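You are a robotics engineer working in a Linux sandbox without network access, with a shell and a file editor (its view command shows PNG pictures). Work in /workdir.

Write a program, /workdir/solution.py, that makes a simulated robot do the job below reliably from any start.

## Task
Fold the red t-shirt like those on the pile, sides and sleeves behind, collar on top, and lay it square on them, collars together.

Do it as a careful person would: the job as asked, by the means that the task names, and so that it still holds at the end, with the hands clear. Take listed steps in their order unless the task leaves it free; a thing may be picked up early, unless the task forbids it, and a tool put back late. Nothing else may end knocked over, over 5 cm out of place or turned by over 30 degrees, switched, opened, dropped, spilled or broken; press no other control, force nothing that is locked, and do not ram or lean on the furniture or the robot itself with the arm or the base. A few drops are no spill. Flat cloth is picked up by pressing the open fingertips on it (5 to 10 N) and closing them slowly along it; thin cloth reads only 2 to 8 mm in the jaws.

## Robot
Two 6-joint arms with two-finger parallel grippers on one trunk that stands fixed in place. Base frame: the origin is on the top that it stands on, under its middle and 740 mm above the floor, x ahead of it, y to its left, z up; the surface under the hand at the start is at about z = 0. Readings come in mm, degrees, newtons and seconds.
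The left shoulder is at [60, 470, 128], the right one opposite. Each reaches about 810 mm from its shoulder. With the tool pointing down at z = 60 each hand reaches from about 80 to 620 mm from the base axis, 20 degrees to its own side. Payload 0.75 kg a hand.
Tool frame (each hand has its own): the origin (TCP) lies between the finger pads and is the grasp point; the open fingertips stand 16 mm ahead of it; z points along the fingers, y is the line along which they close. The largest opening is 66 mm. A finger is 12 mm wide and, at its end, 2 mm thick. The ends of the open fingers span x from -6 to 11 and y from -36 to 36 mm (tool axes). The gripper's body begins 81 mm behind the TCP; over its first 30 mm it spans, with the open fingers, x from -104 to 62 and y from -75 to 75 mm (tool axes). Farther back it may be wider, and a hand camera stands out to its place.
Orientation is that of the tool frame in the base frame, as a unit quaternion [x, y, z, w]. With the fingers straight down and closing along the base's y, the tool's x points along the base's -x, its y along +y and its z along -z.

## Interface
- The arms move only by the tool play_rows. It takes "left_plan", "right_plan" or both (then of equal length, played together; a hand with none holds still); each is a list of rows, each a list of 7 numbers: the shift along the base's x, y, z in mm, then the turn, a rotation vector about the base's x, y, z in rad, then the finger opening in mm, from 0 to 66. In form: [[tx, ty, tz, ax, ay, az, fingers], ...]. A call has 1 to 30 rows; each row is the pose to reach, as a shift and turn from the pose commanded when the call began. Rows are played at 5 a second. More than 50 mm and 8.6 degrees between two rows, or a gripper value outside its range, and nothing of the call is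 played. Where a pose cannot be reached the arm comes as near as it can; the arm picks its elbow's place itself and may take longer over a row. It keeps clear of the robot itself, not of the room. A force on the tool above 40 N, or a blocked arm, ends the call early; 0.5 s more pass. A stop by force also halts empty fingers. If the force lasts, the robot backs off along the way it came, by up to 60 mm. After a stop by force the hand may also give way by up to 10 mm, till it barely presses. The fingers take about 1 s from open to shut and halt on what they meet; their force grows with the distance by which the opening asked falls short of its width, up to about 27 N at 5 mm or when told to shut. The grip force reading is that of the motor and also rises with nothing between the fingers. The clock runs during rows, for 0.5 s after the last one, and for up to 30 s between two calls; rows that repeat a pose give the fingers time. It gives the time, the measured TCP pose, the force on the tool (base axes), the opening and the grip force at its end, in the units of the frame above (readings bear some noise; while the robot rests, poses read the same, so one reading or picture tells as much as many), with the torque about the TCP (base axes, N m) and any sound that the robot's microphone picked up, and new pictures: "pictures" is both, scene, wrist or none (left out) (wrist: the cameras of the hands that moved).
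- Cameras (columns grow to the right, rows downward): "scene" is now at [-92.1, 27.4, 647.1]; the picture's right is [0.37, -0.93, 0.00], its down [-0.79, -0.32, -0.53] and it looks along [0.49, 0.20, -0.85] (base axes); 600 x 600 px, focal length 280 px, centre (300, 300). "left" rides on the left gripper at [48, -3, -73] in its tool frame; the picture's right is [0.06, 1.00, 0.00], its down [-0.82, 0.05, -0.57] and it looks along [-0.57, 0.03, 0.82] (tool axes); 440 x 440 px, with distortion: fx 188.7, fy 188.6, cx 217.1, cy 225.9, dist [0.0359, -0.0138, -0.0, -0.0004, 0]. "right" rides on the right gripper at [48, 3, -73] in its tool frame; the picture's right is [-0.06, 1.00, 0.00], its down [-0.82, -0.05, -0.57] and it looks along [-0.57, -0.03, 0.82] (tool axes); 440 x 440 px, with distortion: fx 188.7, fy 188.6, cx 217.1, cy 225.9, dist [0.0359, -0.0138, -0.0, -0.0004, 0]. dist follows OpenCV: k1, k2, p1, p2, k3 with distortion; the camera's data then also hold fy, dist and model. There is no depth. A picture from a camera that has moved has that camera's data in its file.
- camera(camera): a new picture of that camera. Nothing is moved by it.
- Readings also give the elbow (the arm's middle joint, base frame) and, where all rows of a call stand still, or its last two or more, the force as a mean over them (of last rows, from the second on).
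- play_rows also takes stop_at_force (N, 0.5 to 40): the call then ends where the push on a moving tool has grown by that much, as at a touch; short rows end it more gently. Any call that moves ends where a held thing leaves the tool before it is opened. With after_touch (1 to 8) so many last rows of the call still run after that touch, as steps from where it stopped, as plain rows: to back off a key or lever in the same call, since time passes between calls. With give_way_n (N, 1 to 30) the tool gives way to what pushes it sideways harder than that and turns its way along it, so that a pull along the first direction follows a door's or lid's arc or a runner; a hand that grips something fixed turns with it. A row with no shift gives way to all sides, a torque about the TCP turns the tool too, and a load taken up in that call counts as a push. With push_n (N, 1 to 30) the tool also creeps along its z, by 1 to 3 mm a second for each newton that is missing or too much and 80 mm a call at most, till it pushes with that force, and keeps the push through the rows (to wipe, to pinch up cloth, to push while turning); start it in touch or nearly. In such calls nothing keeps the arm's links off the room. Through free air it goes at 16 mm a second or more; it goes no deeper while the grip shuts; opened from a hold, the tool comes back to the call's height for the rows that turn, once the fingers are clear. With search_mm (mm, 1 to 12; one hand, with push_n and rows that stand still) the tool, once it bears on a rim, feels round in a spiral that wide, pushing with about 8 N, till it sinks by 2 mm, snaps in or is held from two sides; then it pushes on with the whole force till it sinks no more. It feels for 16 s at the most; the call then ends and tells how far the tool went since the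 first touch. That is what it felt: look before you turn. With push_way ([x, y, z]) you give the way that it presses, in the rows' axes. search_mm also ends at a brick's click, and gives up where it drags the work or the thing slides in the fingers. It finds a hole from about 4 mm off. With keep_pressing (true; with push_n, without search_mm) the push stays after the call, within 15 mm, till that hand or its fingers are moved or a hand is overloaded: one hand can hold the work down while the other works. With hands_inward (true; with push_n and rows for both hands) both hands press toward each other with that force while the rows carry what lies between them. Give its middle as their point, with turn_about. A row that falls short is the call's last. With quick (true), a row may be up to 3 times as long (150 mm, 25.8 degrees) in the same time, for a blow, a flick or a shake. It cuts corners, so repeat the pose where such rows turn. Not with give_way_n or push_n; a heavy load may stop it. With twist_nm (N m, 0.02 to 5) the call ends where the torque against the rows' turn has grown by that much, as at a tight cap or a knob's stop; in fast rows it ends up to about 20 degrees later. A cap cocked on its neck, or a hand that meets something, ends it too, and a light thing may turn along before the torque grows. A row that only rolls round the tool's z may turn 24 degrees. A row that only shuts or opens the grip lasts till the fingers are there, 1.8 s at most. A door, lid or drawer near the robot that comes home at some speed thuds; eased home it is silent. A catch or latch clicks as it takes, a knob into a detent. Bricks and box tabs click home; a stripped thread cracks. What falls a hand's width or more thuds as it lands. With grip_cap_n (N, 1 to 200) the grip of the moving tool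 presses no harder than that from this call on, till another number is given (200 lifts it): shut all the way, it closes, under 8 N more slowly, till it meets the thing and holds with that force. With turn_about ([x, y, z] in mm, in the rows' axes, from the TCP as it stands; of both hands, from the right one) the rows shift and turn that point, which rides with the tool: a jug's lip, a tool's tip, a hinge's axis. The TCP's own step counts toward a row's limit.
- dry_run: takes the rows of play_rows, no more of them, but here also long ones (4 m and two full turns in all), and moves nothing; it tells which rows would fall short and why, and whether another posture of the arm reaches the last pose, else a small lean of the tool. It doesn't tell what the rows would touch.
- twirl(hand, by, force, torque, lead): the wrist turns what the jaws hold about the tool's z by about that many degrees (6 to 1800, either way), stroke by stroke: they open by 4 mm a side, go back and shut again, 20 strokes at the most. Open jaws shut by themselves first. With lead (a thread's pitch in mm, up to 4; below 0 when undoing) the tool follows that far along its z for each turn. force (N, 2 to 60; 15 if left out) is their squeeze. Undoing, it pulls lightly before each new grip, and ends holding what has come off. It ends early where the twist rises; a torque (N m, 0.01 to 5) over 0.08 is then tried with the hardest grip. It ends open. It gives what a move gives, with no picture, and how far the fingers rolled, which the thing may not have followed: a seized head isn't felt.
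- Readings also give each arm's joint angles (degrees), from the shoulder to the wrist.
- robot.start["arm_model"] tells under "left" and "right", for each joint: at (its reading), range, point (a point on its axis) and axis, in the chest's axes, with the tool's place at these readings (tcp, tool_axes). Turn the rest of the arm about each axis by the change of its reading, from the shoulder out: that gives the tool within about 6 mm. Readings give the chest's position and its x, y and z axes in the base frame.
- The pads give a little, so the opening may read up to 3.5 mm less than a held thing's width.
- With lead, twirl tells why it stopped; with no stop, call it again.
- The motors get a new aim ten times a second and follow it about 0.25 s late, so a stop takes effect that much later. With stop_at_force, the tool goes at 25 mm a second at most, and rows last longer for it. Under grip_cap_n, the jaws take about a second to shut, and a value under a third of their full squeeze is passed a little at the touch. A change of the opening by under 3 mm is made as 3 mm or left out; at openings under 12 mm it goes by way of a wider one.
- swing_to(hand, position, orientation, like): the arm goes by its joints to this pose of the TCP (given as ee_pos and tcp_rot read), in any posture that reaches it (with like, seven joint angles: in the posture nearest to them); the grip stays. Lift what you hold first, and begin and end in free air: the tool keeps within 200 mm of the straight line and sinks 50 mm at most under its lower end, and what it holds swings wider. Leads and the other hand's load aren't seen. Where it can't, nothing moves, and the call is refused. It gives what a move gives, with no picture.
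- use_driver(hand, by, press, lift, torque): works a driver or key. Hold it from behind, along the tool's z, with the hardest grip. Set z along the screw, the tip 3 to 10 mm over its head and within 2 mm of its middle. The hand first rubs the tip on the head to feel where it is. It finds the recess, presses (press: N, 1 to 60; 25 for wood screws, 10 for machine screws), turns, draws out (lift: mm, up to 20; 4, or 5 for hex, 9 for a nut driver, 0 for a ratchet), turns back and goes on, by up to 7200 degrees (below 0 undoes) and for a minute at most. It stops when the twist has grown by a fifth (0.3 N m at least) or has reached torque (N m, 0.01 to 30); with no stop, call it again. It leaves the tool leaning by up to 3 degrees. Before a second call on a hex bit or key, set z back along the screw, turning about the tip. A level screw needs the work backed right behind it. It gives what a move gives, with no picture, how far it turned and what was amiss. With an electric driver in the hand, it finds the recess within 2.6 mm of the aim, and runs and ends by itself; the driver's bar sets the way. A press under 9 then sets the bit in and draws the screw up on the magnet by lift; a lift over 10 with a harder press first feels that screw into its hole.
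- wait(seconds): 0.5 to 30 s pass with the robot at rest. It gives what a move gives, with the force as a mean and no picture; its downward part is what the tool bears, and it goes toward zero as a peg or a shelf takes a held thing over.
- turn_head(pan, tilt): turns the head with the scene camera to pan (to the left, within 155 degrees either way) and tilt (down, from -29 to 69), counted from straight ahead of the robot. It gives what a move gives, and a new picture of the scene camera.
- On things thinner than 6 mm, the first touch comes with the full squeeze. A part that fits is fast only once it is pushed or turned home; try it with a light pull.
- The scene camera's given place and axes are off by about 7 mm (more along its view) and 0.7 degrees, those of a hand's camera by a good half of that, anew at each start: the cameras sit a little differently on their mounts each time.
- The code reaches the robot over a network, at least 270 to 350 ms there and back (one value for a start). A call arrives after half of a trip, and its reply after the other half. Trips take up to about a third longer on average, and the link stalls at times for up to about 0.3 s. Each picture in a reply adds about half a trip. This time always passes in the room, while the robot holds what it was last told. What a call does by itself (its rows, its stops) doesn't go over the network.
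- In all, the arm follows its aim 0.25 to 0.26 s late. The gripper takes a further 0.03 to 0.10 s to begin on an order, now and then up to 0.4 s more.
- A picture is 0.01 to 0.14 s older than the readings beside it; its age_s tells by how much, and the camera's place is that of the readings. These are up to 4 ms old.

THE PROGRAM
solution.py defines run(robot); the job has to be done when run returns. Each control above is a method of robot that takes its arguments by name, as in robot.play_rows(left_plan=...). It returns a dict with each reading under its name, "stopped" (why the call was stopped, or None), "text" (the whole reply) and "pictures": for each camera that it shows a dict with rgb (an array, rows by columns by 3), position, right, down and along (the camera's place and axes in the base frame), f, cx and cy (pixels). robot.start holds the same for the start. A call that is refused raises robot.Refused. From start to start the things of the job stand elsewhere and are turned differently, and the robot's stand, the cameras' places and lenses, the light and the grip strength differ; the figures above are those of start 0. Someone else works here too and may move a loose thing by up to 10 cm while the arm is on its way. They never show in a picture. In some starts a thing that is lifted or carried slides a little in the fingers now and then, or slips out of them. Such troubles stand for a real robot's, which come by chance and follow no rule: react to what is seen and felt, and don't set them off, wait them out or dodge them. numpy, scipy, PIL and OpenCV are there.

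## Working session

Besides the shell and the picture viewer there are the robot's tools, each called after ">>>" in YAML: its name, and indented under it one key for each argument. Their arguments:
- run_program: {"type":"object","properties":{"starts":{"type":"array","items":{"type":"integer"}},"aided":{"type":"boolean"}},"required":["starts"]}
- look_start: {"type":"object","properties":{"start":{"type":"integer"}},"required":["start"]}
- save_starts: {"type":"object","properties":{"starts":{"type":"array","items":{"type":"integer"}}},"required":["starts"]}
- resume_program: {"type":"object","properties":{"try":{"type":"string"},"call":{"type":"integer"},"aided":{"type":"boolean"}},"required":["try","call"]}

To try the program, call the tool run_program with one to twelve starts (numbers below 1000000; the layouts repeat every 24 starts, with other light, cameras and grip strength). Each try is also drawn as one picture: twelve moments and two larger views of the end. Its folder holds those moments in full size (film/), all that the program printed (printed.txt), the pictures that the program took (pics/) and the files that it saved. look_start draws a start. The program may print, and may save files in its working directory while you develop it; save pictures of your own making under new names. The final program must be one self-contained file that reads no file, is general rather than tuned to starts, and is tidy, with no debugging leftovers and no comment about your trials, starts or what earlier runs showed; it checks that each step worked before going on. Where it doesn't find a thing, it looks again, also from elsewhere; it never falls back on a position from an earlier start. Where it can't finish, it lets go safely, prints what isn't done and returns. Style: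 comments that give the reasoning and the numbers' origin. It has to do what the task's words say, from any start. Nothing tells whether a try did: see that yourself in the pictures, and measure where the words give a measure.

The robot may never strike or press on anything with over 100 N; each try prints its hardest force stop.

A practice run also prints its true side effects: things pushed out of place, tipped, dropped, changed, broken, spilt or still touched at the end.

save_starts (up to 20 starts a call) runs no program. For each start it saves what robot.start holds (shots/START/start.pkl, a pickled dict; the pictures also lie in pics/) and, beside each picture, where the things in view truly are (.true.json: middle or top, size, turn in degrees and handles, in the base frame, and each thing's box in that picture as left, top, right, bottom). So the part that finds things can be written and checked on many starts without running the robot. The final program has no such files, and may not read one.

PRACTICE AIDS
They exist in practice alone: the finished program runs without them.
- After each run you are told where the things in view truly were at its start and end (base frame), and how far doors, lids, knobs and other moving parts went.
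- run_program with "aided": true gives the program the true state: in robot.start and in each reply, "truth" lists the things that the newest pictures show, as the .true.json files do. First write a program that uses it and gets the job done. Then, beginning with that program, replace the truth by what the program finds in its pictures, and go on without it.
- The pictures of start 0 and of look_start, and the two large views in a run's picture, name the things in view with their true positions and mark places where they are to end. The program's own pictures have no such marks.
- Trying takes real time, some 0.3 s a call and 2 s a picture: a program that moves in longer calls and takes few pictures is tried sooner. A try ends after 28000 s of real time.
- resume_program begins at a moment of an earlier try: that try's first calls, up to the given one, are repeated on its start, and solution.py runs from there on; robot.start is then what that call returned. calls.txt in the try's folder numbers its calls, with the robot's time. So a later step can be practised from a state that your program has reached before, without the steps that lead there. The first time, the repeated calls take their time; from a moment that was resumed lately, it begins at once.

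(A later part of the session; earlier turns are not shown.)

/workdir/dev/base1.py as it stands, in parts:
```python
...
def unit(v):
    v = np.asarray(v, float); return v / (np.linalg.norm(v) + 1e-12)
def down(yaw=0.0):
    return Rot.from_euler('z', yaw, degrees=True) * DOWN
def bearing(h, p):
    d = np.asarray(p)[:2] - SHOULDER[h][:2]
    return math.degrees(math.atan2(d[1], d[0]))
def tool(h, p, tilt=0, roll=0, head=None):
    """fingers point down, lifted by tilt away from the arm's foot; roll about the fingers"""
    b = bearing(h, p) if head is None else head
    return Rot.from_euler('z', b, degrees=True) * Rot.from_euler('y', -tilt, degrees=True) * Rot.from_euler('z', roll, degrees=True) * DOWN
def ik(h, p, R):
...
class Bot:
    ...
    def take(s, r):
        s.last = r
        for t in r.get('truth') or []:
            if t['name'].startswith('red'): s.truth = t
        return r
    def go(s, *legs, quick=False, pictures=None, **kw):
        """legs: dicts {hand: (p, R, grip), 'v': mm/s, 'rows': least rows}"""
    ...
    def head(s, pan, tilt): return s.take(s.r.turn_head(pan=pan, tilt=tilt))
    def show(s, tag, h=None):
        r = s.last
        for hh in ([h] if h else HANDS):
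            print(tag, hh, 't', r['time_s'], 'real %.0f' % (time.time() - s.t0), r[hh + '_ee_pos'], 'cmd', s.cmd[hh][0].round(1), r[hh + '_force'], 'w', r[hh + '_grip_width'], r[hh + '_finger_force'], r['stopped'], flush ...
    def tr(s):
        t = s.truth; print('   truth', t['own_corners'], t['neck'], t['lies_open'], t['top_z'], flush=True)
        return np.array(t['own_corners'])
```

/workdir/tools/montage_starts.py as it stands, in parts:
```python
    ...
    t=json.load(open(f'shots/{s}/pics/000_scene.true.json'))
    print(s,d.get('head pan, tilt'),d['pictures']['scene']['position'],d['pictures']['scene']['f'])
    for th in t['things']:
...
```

View /workdir/out/a.png

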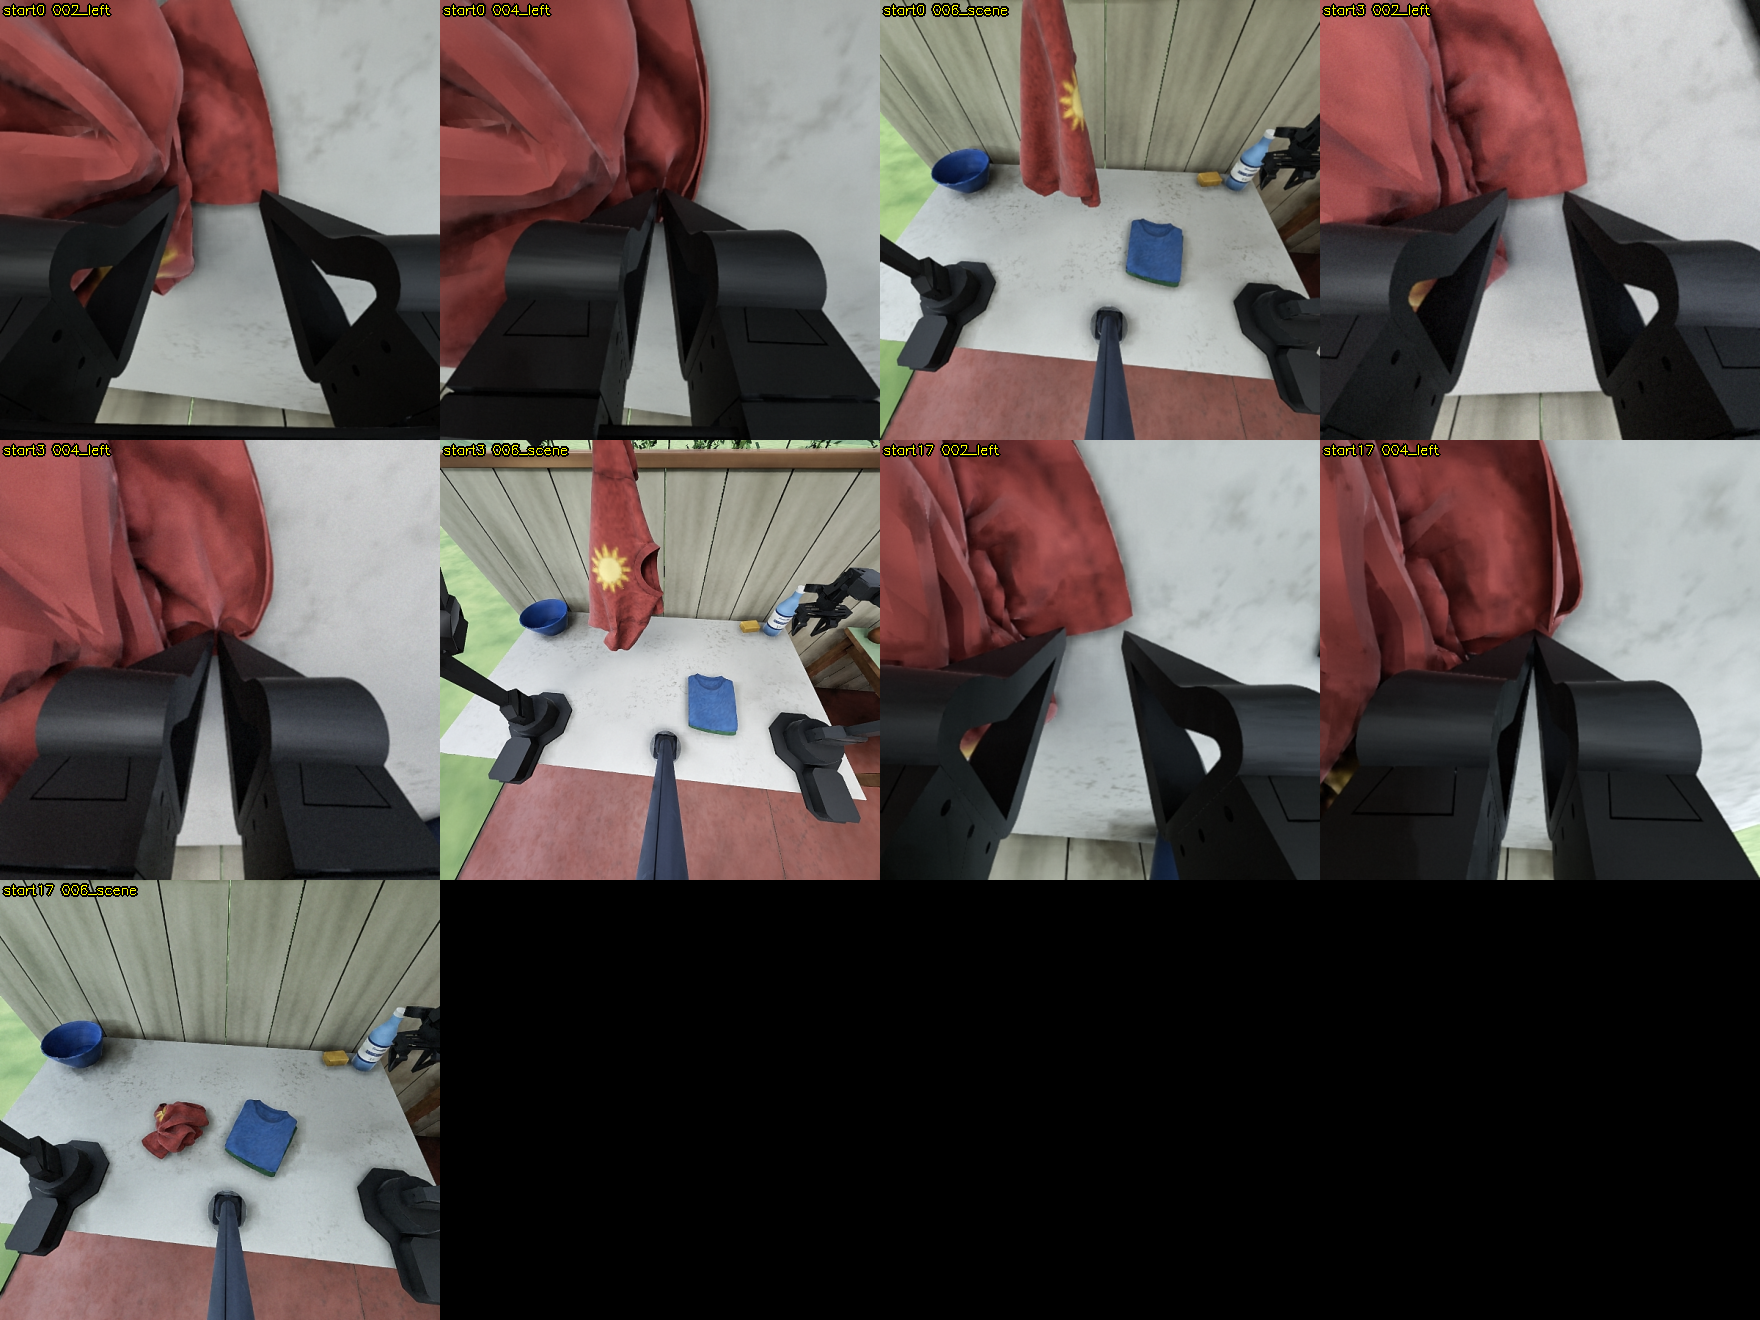

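```bash
cd /workdir; cat > dev/vis1.py <<'E'
X0, X1, Y0, Y1, MM = -200., 760., -560., 760., 2.0
def project(cam, P):
    d = np.asarray(P, float) - np.asarray(cam['position'])
    z = d @ np.asarray(cam['along']); zz = np.where(z > 1, z, 1e-3)
    x = d @ np.asarray(cam['right']) / zz; y = d @ np.asarray(cam['down']) / zz
    if 'dist' in cam:
        r2 = np.minimum(x*x + y*y, 2.5); k = 1 + cam['dist'][0]*r2 + cam['dist'][1]*r2*r2
        x, y = x*k, y*k
    return np.stack([cam['cx'] + cam['f']*x, cam['cy'] + cam['f']*y], -1)
def ray(cam, uv):
    uv = np.asarray(uv, float)
    x = (uv[..., 0] - cam['cx']) / cam['f']; y = (uv[..., 1] - cam['cy']) / cam['f']
    if 'dist' in cam:
        x0, y0 = x, y
        for _ in range(5):
            r2 = x*x + y*y; k = 1 + cam['dist'][0]*r2 + cam['dist'][1]*r2*r2
            x, y = x0/k, y0/k
    return np.asarray(cam['along']) + x[..., None]*np.asarray(cam['right']) + y[..., None]*np.asarray(cam['down'])
def on_plane(cam, uv, z=0.):
    d = ray(cam, uv); p = np.asarray(cam['position'])
    return p + d * ((z - p[2]) / d[..., 2])[..., None]
GX, GY = np.meshgrid(np.arange(X1, X0, -MM), np.arange(Y1, Y0, -MM), indexing='ij')
def to_px(p):
    p = np.asarray(p, float); return np.stack([(Y1 - p[..., 1]) / MM, (X1 - p[..., 0]) / MM], -1)
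def to_mm(q):
    q = np.asarray(q, float); return np.stack([X1 - q[..., 1]*MM, Y1 - q[..., 0]*MM], -1)
def top_view(cam, z=0., img=None):
    uv = project(cam, np.stack([GX, GY, np.full_like(GX, z)], -1)).astype(np.float32)
    return cv2.remap(cam['rgb'] if img is None else img, uv[..., 0], uv[..., 1], cv2.INTER_LINEAR)
def red_mask(rgb):
    f = cv2.GaussianBlur(rgb, (3, 3), 0.7).astype(np.float32) + 4
    r, g, b = f[..., 0], f[..., 1], f[..., 2]
    red = (r > 1.55*g) & (r > 1.55*b) & (r > 35)
    sun = (r > 1.35*b) & (g > 1.25*b) & (r > 100) & (r > 0.95*g)
    return red, sun
E
cat > tools/lib.py <<'E'
import json,glob,sys,os
exec(open('/workdir/dev/base1.py').read()); exec(open('/workdir/dev/vis1.py').read())
def load(f):
    f=f[:-4] if f.endswith('.png') else f
    c=json.load(open(f+'.json')); c['rgb']=cv2.imread(f+'.png')[:,:,::-1].copy()
    for k in ('position','right','down','along'): c[k]=np.array(c[k])
    return c
def grid(im):
    im=im.copy()
    for x in range(-100,800,100):
        for y in range(-500,800,100):
            cv2.circle(im,tuple(to_px([x,y]).round().astype(int)),3 if x==0 or y==0 else 1,(255,0,255),-1)
    return im
def tile(ims,cols,out,scale=1):
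    ims=list(ims)
    H=max(i.shape[0] for i in ims);W=max(i.shape[1] for i in ims)
    ims=[cv2.copyMakeBorder(i,0,H-i.shape[0],0,W-i.shape[1],cv2.BORDER_CONSTANT) for i in ims]
    while len(ims)%cols: ims.append(np.zeros_like(ims[0]))
    m=np.vstack([np.hstack(ims[i:i+cols]) for i in range(0,len(ims),cols)])
    if scale!=1: m=cv2.resize(m,None,fx=scale,fy=scale,interpolation=cv2.INTER_AREA if scale<1 else cv2.INTER_CUBIC)
    cv2.imwrite(out,m[:,:,::-1])
def label(im,t):
    im=np.ascontiguousarray(im); cv2.putText(im,str(t),(4,18),0,0.6,(0,0,0),3); cv2.putText(im,str(t),(4,18),0,0.6,(255,255,0),1); return im
E
python3 - <<'E'
exec(open('/workdir/tools/lib.py').read())
ims=[]
for s in [0,17,13,20,10,6,9,16,21]:
    c=pickle.load(open(f'shots/{s}/start.pkl','rb'))['pictures']['scene']
    ims.append(label(grid(top_view(c)),s))
tile(ims,3,'out/a.png')
E
```

```text
(no output)
```

View /workdir/out/a.png

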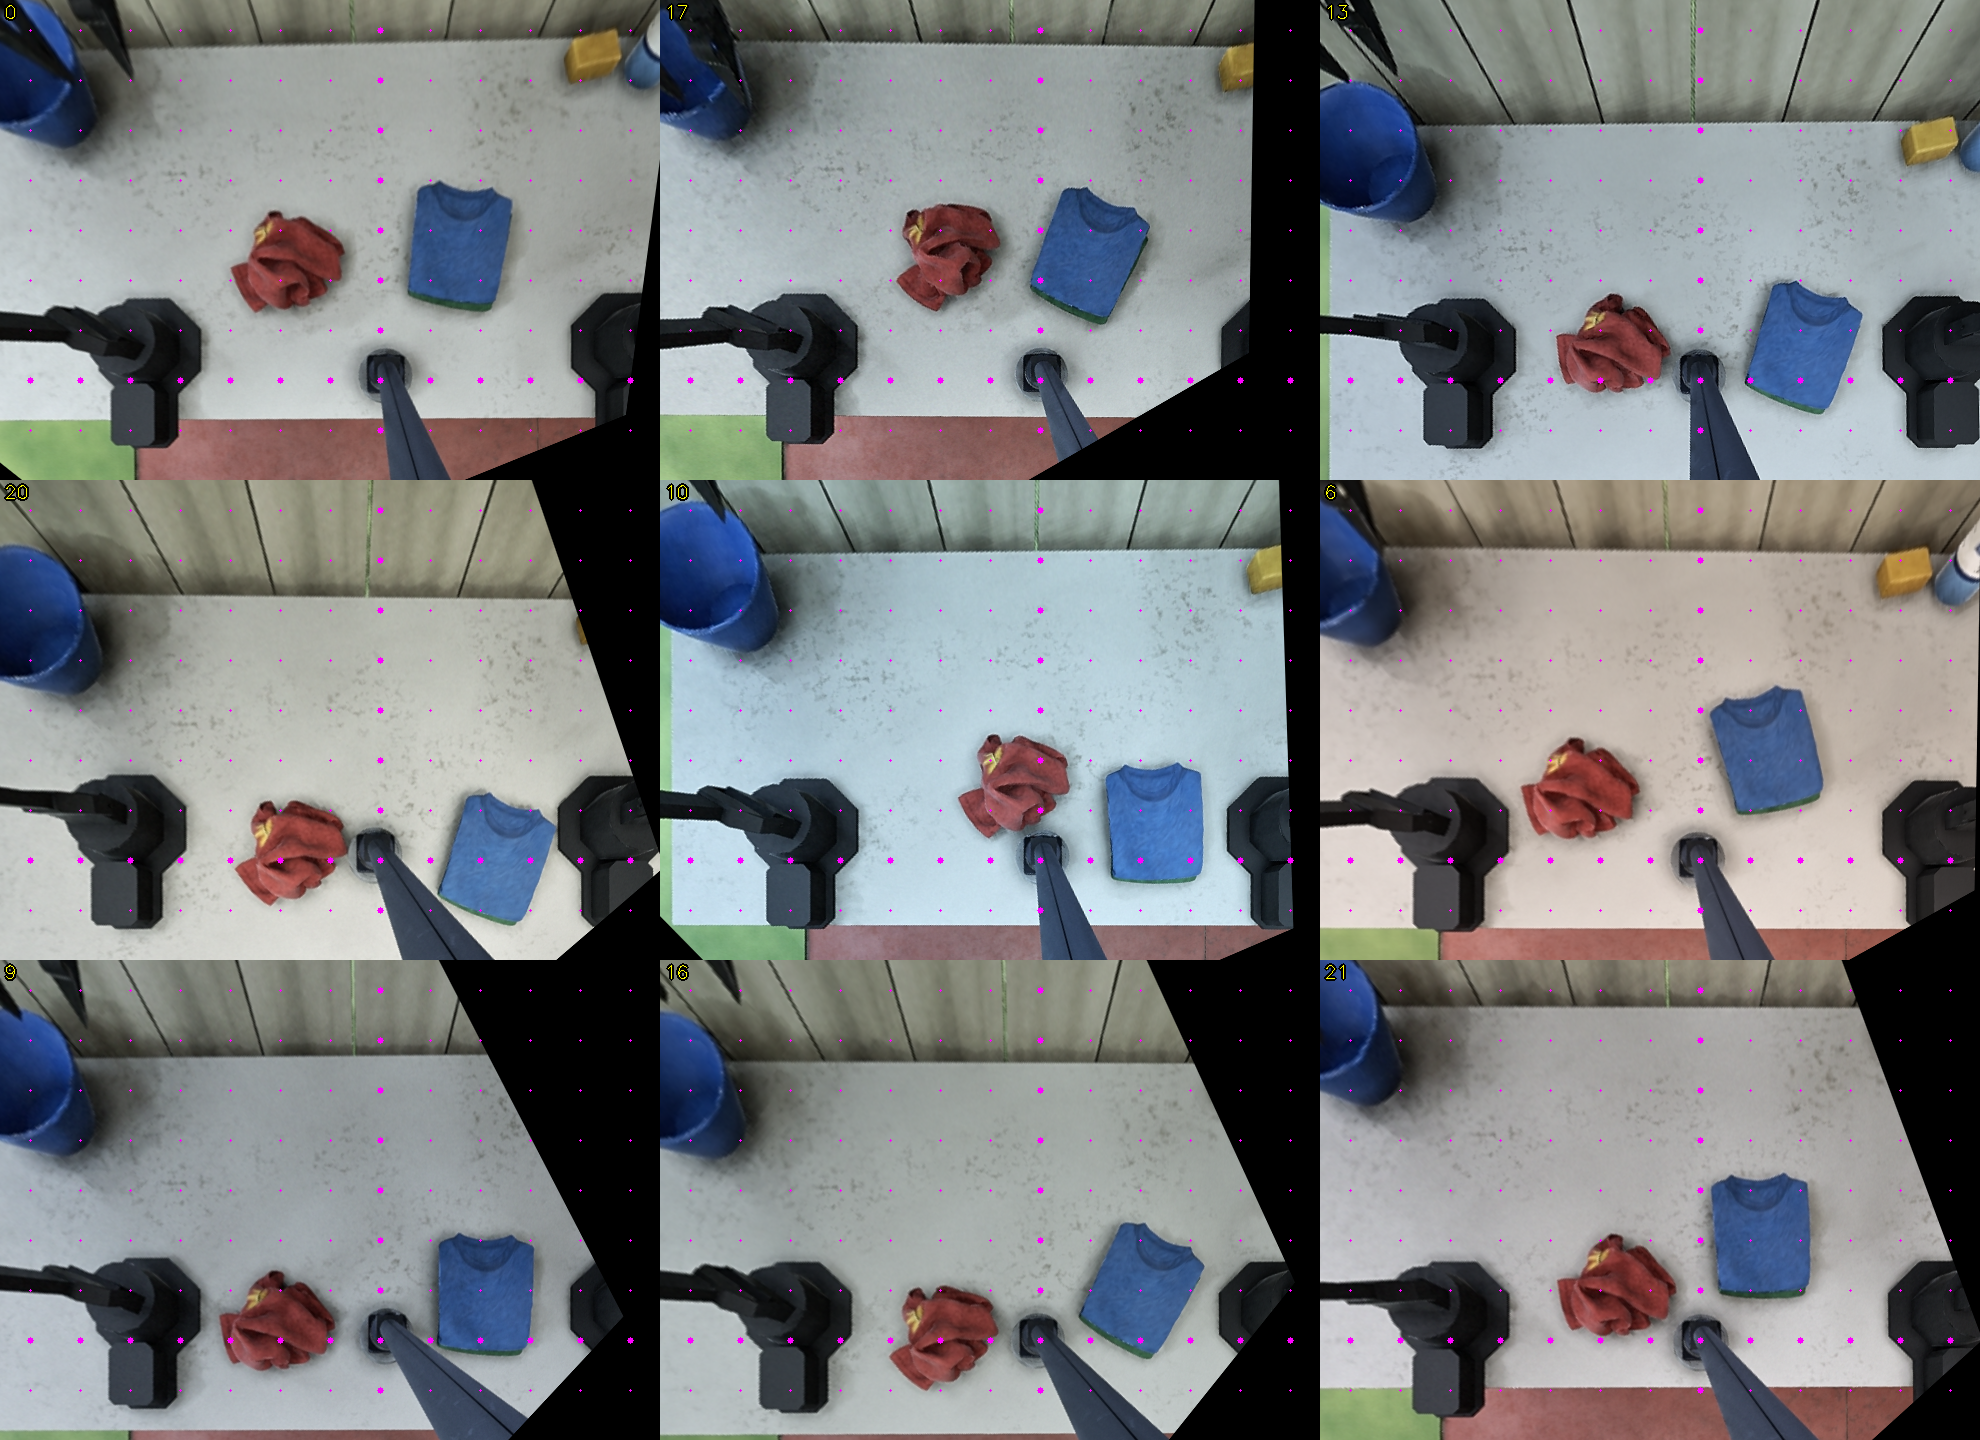

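```bash
cd /workdir; cat > dev/exp3.py <<'E'
def shirt_top(b):
    cam = b.last['pictures']['scene']
    red, sun = red_mask(cam['rgb'])
    m = top_view(cam, 0, ((red | sun) * 255).astype(np.uint8)) > 127
    return m
def inward(m, p, r=70):
    d = np.stack([GX - p[0], GY - p[1]], -1)
    k = m & (np.linalg.norm(d, axis=-1) < r)
    return unit(d[k].mean(0)) if k.any() else np.array([1., 0])
def grasp_rot(h, p, u):
    """closing along u, roll nearest to neutral"""
    yaw = math.degrees(math.atan2(u[1], u[0])) + 90
    br = bearing(h, p)
    yaw = br + (yaw - br + 90) % 180 - 90
    for tilt in (0, 10, 20, 30, 40):
        R = tool(h, p, tilt, yaw - br)
        q = ik(h, np.r_[p[:2], 100], R)
        if q is not None and q[2] > 28: break
    return R
def pinch(b, h, c, u, inset, gap, mode):
    p = np.r_[c[:2] + inset * u, 0]
    R = grasp_rot(h, p, u)
    b.go({h: (p + [0, 0, 140], R, gap)}, {h: (p + [0, 0, 45], R, gap)}, {'rows': 1}, quick=True, pictures='wrist'); b.show('above', h)
    if mode == 'push':
        b.go({h: (p + [0, 0, 20], R, gap)}, {'rows': 2}, {h: (None, None, 0), 'rows': 5, 'ramp': 1}, {'rows': 1}, push_n=6, pictures='wrist')
    else:
        b.go({h: (p + [0, 0, 20], R, gap)}, {h: (p + [0, 0, mode], R, gap)}, {'rows': 1}, {h: (None, None, 0), 'rows': 5, 'ramp': 1}, {'rows': 1}, pictures='wrist')
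    b.show('shut', h)
    return p, R
def run(robot):
    b = Bot(robot); b.take(robot.start)
    c = b.tr(); mid = np.array(b.truth['centre'])
    key = {90: 0, 93: 1, 105: 2, 74: 3, 144: 4, 174: 5, 15: 6, 92: 7, 85: 8, 22: 9, 81: 10, 51: 11}[int(mid[0])]
    mode = ['push', 10, 6][key % 3]; inset = [30, 18][(key // 3) % 2]; direct = key % 2 == 0
    back = [t['centre'][0] for t in robot.start['truth'] if 'bottle' in t['name']][0] + 70
    print('mode', mode, 'inset', inset, 'direct', direct, 'back', back)
    try:
        b.head(15, 55)
    except robot.Refused as e:
        print('refused', e); return
    print(b.last['pictures']['scene']['position'])
    m = shirt_top(b); c = b.tr()
    u = inward(m, c[3], 45)
    p, R = pinch(b, 'left', c[3], u, inset, 50, mode)
    X = back - 200
    q1 = [X, 30, 570]; q2 = [X, 150, 380]; q3 = [X, 400, 200]
    b.go({'left': (p + [0, 0, 150], R, 0)}, {'left': ([X - 50, 200, 570], tool('left', [X - 50, 200], 80), 0), 'v': 400}, {'left': (q1, tool('left', q1, 80), 0), 'v': 300}, {'rows': 4}, quick=True, pictures='scene'); b.show('up', 'left'); b.tr()
    if b.last['left_grip_width'] < 0.3: return
    b.go({'left': ([X, 50, 480], tool('left', q1, 70), 0), 'v': 250}, {'left': (q2, tool('left', q2, 50), 0), 'v': 300}, {'left': (q3, tool('left', q3, 20), 0), 'v': 300}, {'rows': 1}, quick=True, pictures='scene'); b.show('trail', 'left')
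    c = b.tr(); m = shirt_top(b)
    YC = 190
    def spread(w):
        L = [X, YC + w / 2, 450]; Rr = [X, YC - w / 2, 450]
        L0 = [X, YC + w / 2 - 40, 300]; R0 = [X, YC - w / 2 + 40, 300]
        b.go({'right': (b.cmd['right'][0] + [0, 0, 80], None, 0), 'left': (b.cmd['left'][0] + [0, -20, 30], None, 0)},
             {'left': (L0, tool('left', L0, 20), 0), 'right': (R0, tool('right', R0, 30), 0), 'v': 300},
             {'left': (L, tool('left', L, 35), 0), 'right': (Rr, tool('right', Rr, 50), 0), 'v': 250}, {'rows': 3}, quick=True, pictures='scene'); b.show('spread'); b.tr()
    def lay(w, zl, xe):
        legs = []
        for x, z, t in ((back - 110, 450, 1), (back - 120, 380, .9), ((back - 120 + xe) / 2, 190, .4), (xe, 30, 0)):
            L = [x, YC + w / 2, max(z, zl)]; Rr = [x, YC - w / 2, z]
            legs.append({'left': (L, tool('left', L, 45 * t), 0), 'right': (Rr, tool('right', Rr, 60 * t), 0), 'v': 300})
        b.go(*legs, {'rows': 1}, quick=True, pictures='scene'); b.show('laid'); b.tr()
    if not direct:
        pinch(b, 'right', c[1], inward(m, c[1]), inset, 50, mode)
        spread(440)
        if b.last['right_grip_width'] < 0.3: return
        lay(440, 60, 210)
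        b.go({'right': (None, None, 50), 'rows': 3}, {'right': ([200, -150, 200], down(40), 50)}, quick=True, pictures='scene')
        c = b.tr(); m = shirt_top(b)
        return
    pinch(b, 'right', c[2], inward(m, c[2]), inset, 50, mode)
    w = 470 - 2 * inset - 10
    spread(w)
    if b.last['right_grip_width'] < 0.3: return
    lay(w, 30, max(back - 430, 170))
    b.go({'right': (None, None, 50), 'left': (None, None, 50), 'rows': 3}, {'right': (b.cmd['right'][0] + [0, -20, 100], None, 50), 'left': (b.cmd['left'][0] + [0, 20, 100], None, 50)},
         {'right': ([250, -200, 250], down(40), 50), 'left': ([300, 560, 250], down(20), 50)}, quick=True, pictures='scene')
    b.tr(); b.show('end')
E
cat dev/base1.py dev/vis1.py dev/exp3.py > solution.py; python3 -c "import solution"
```

```text
(no output)
```

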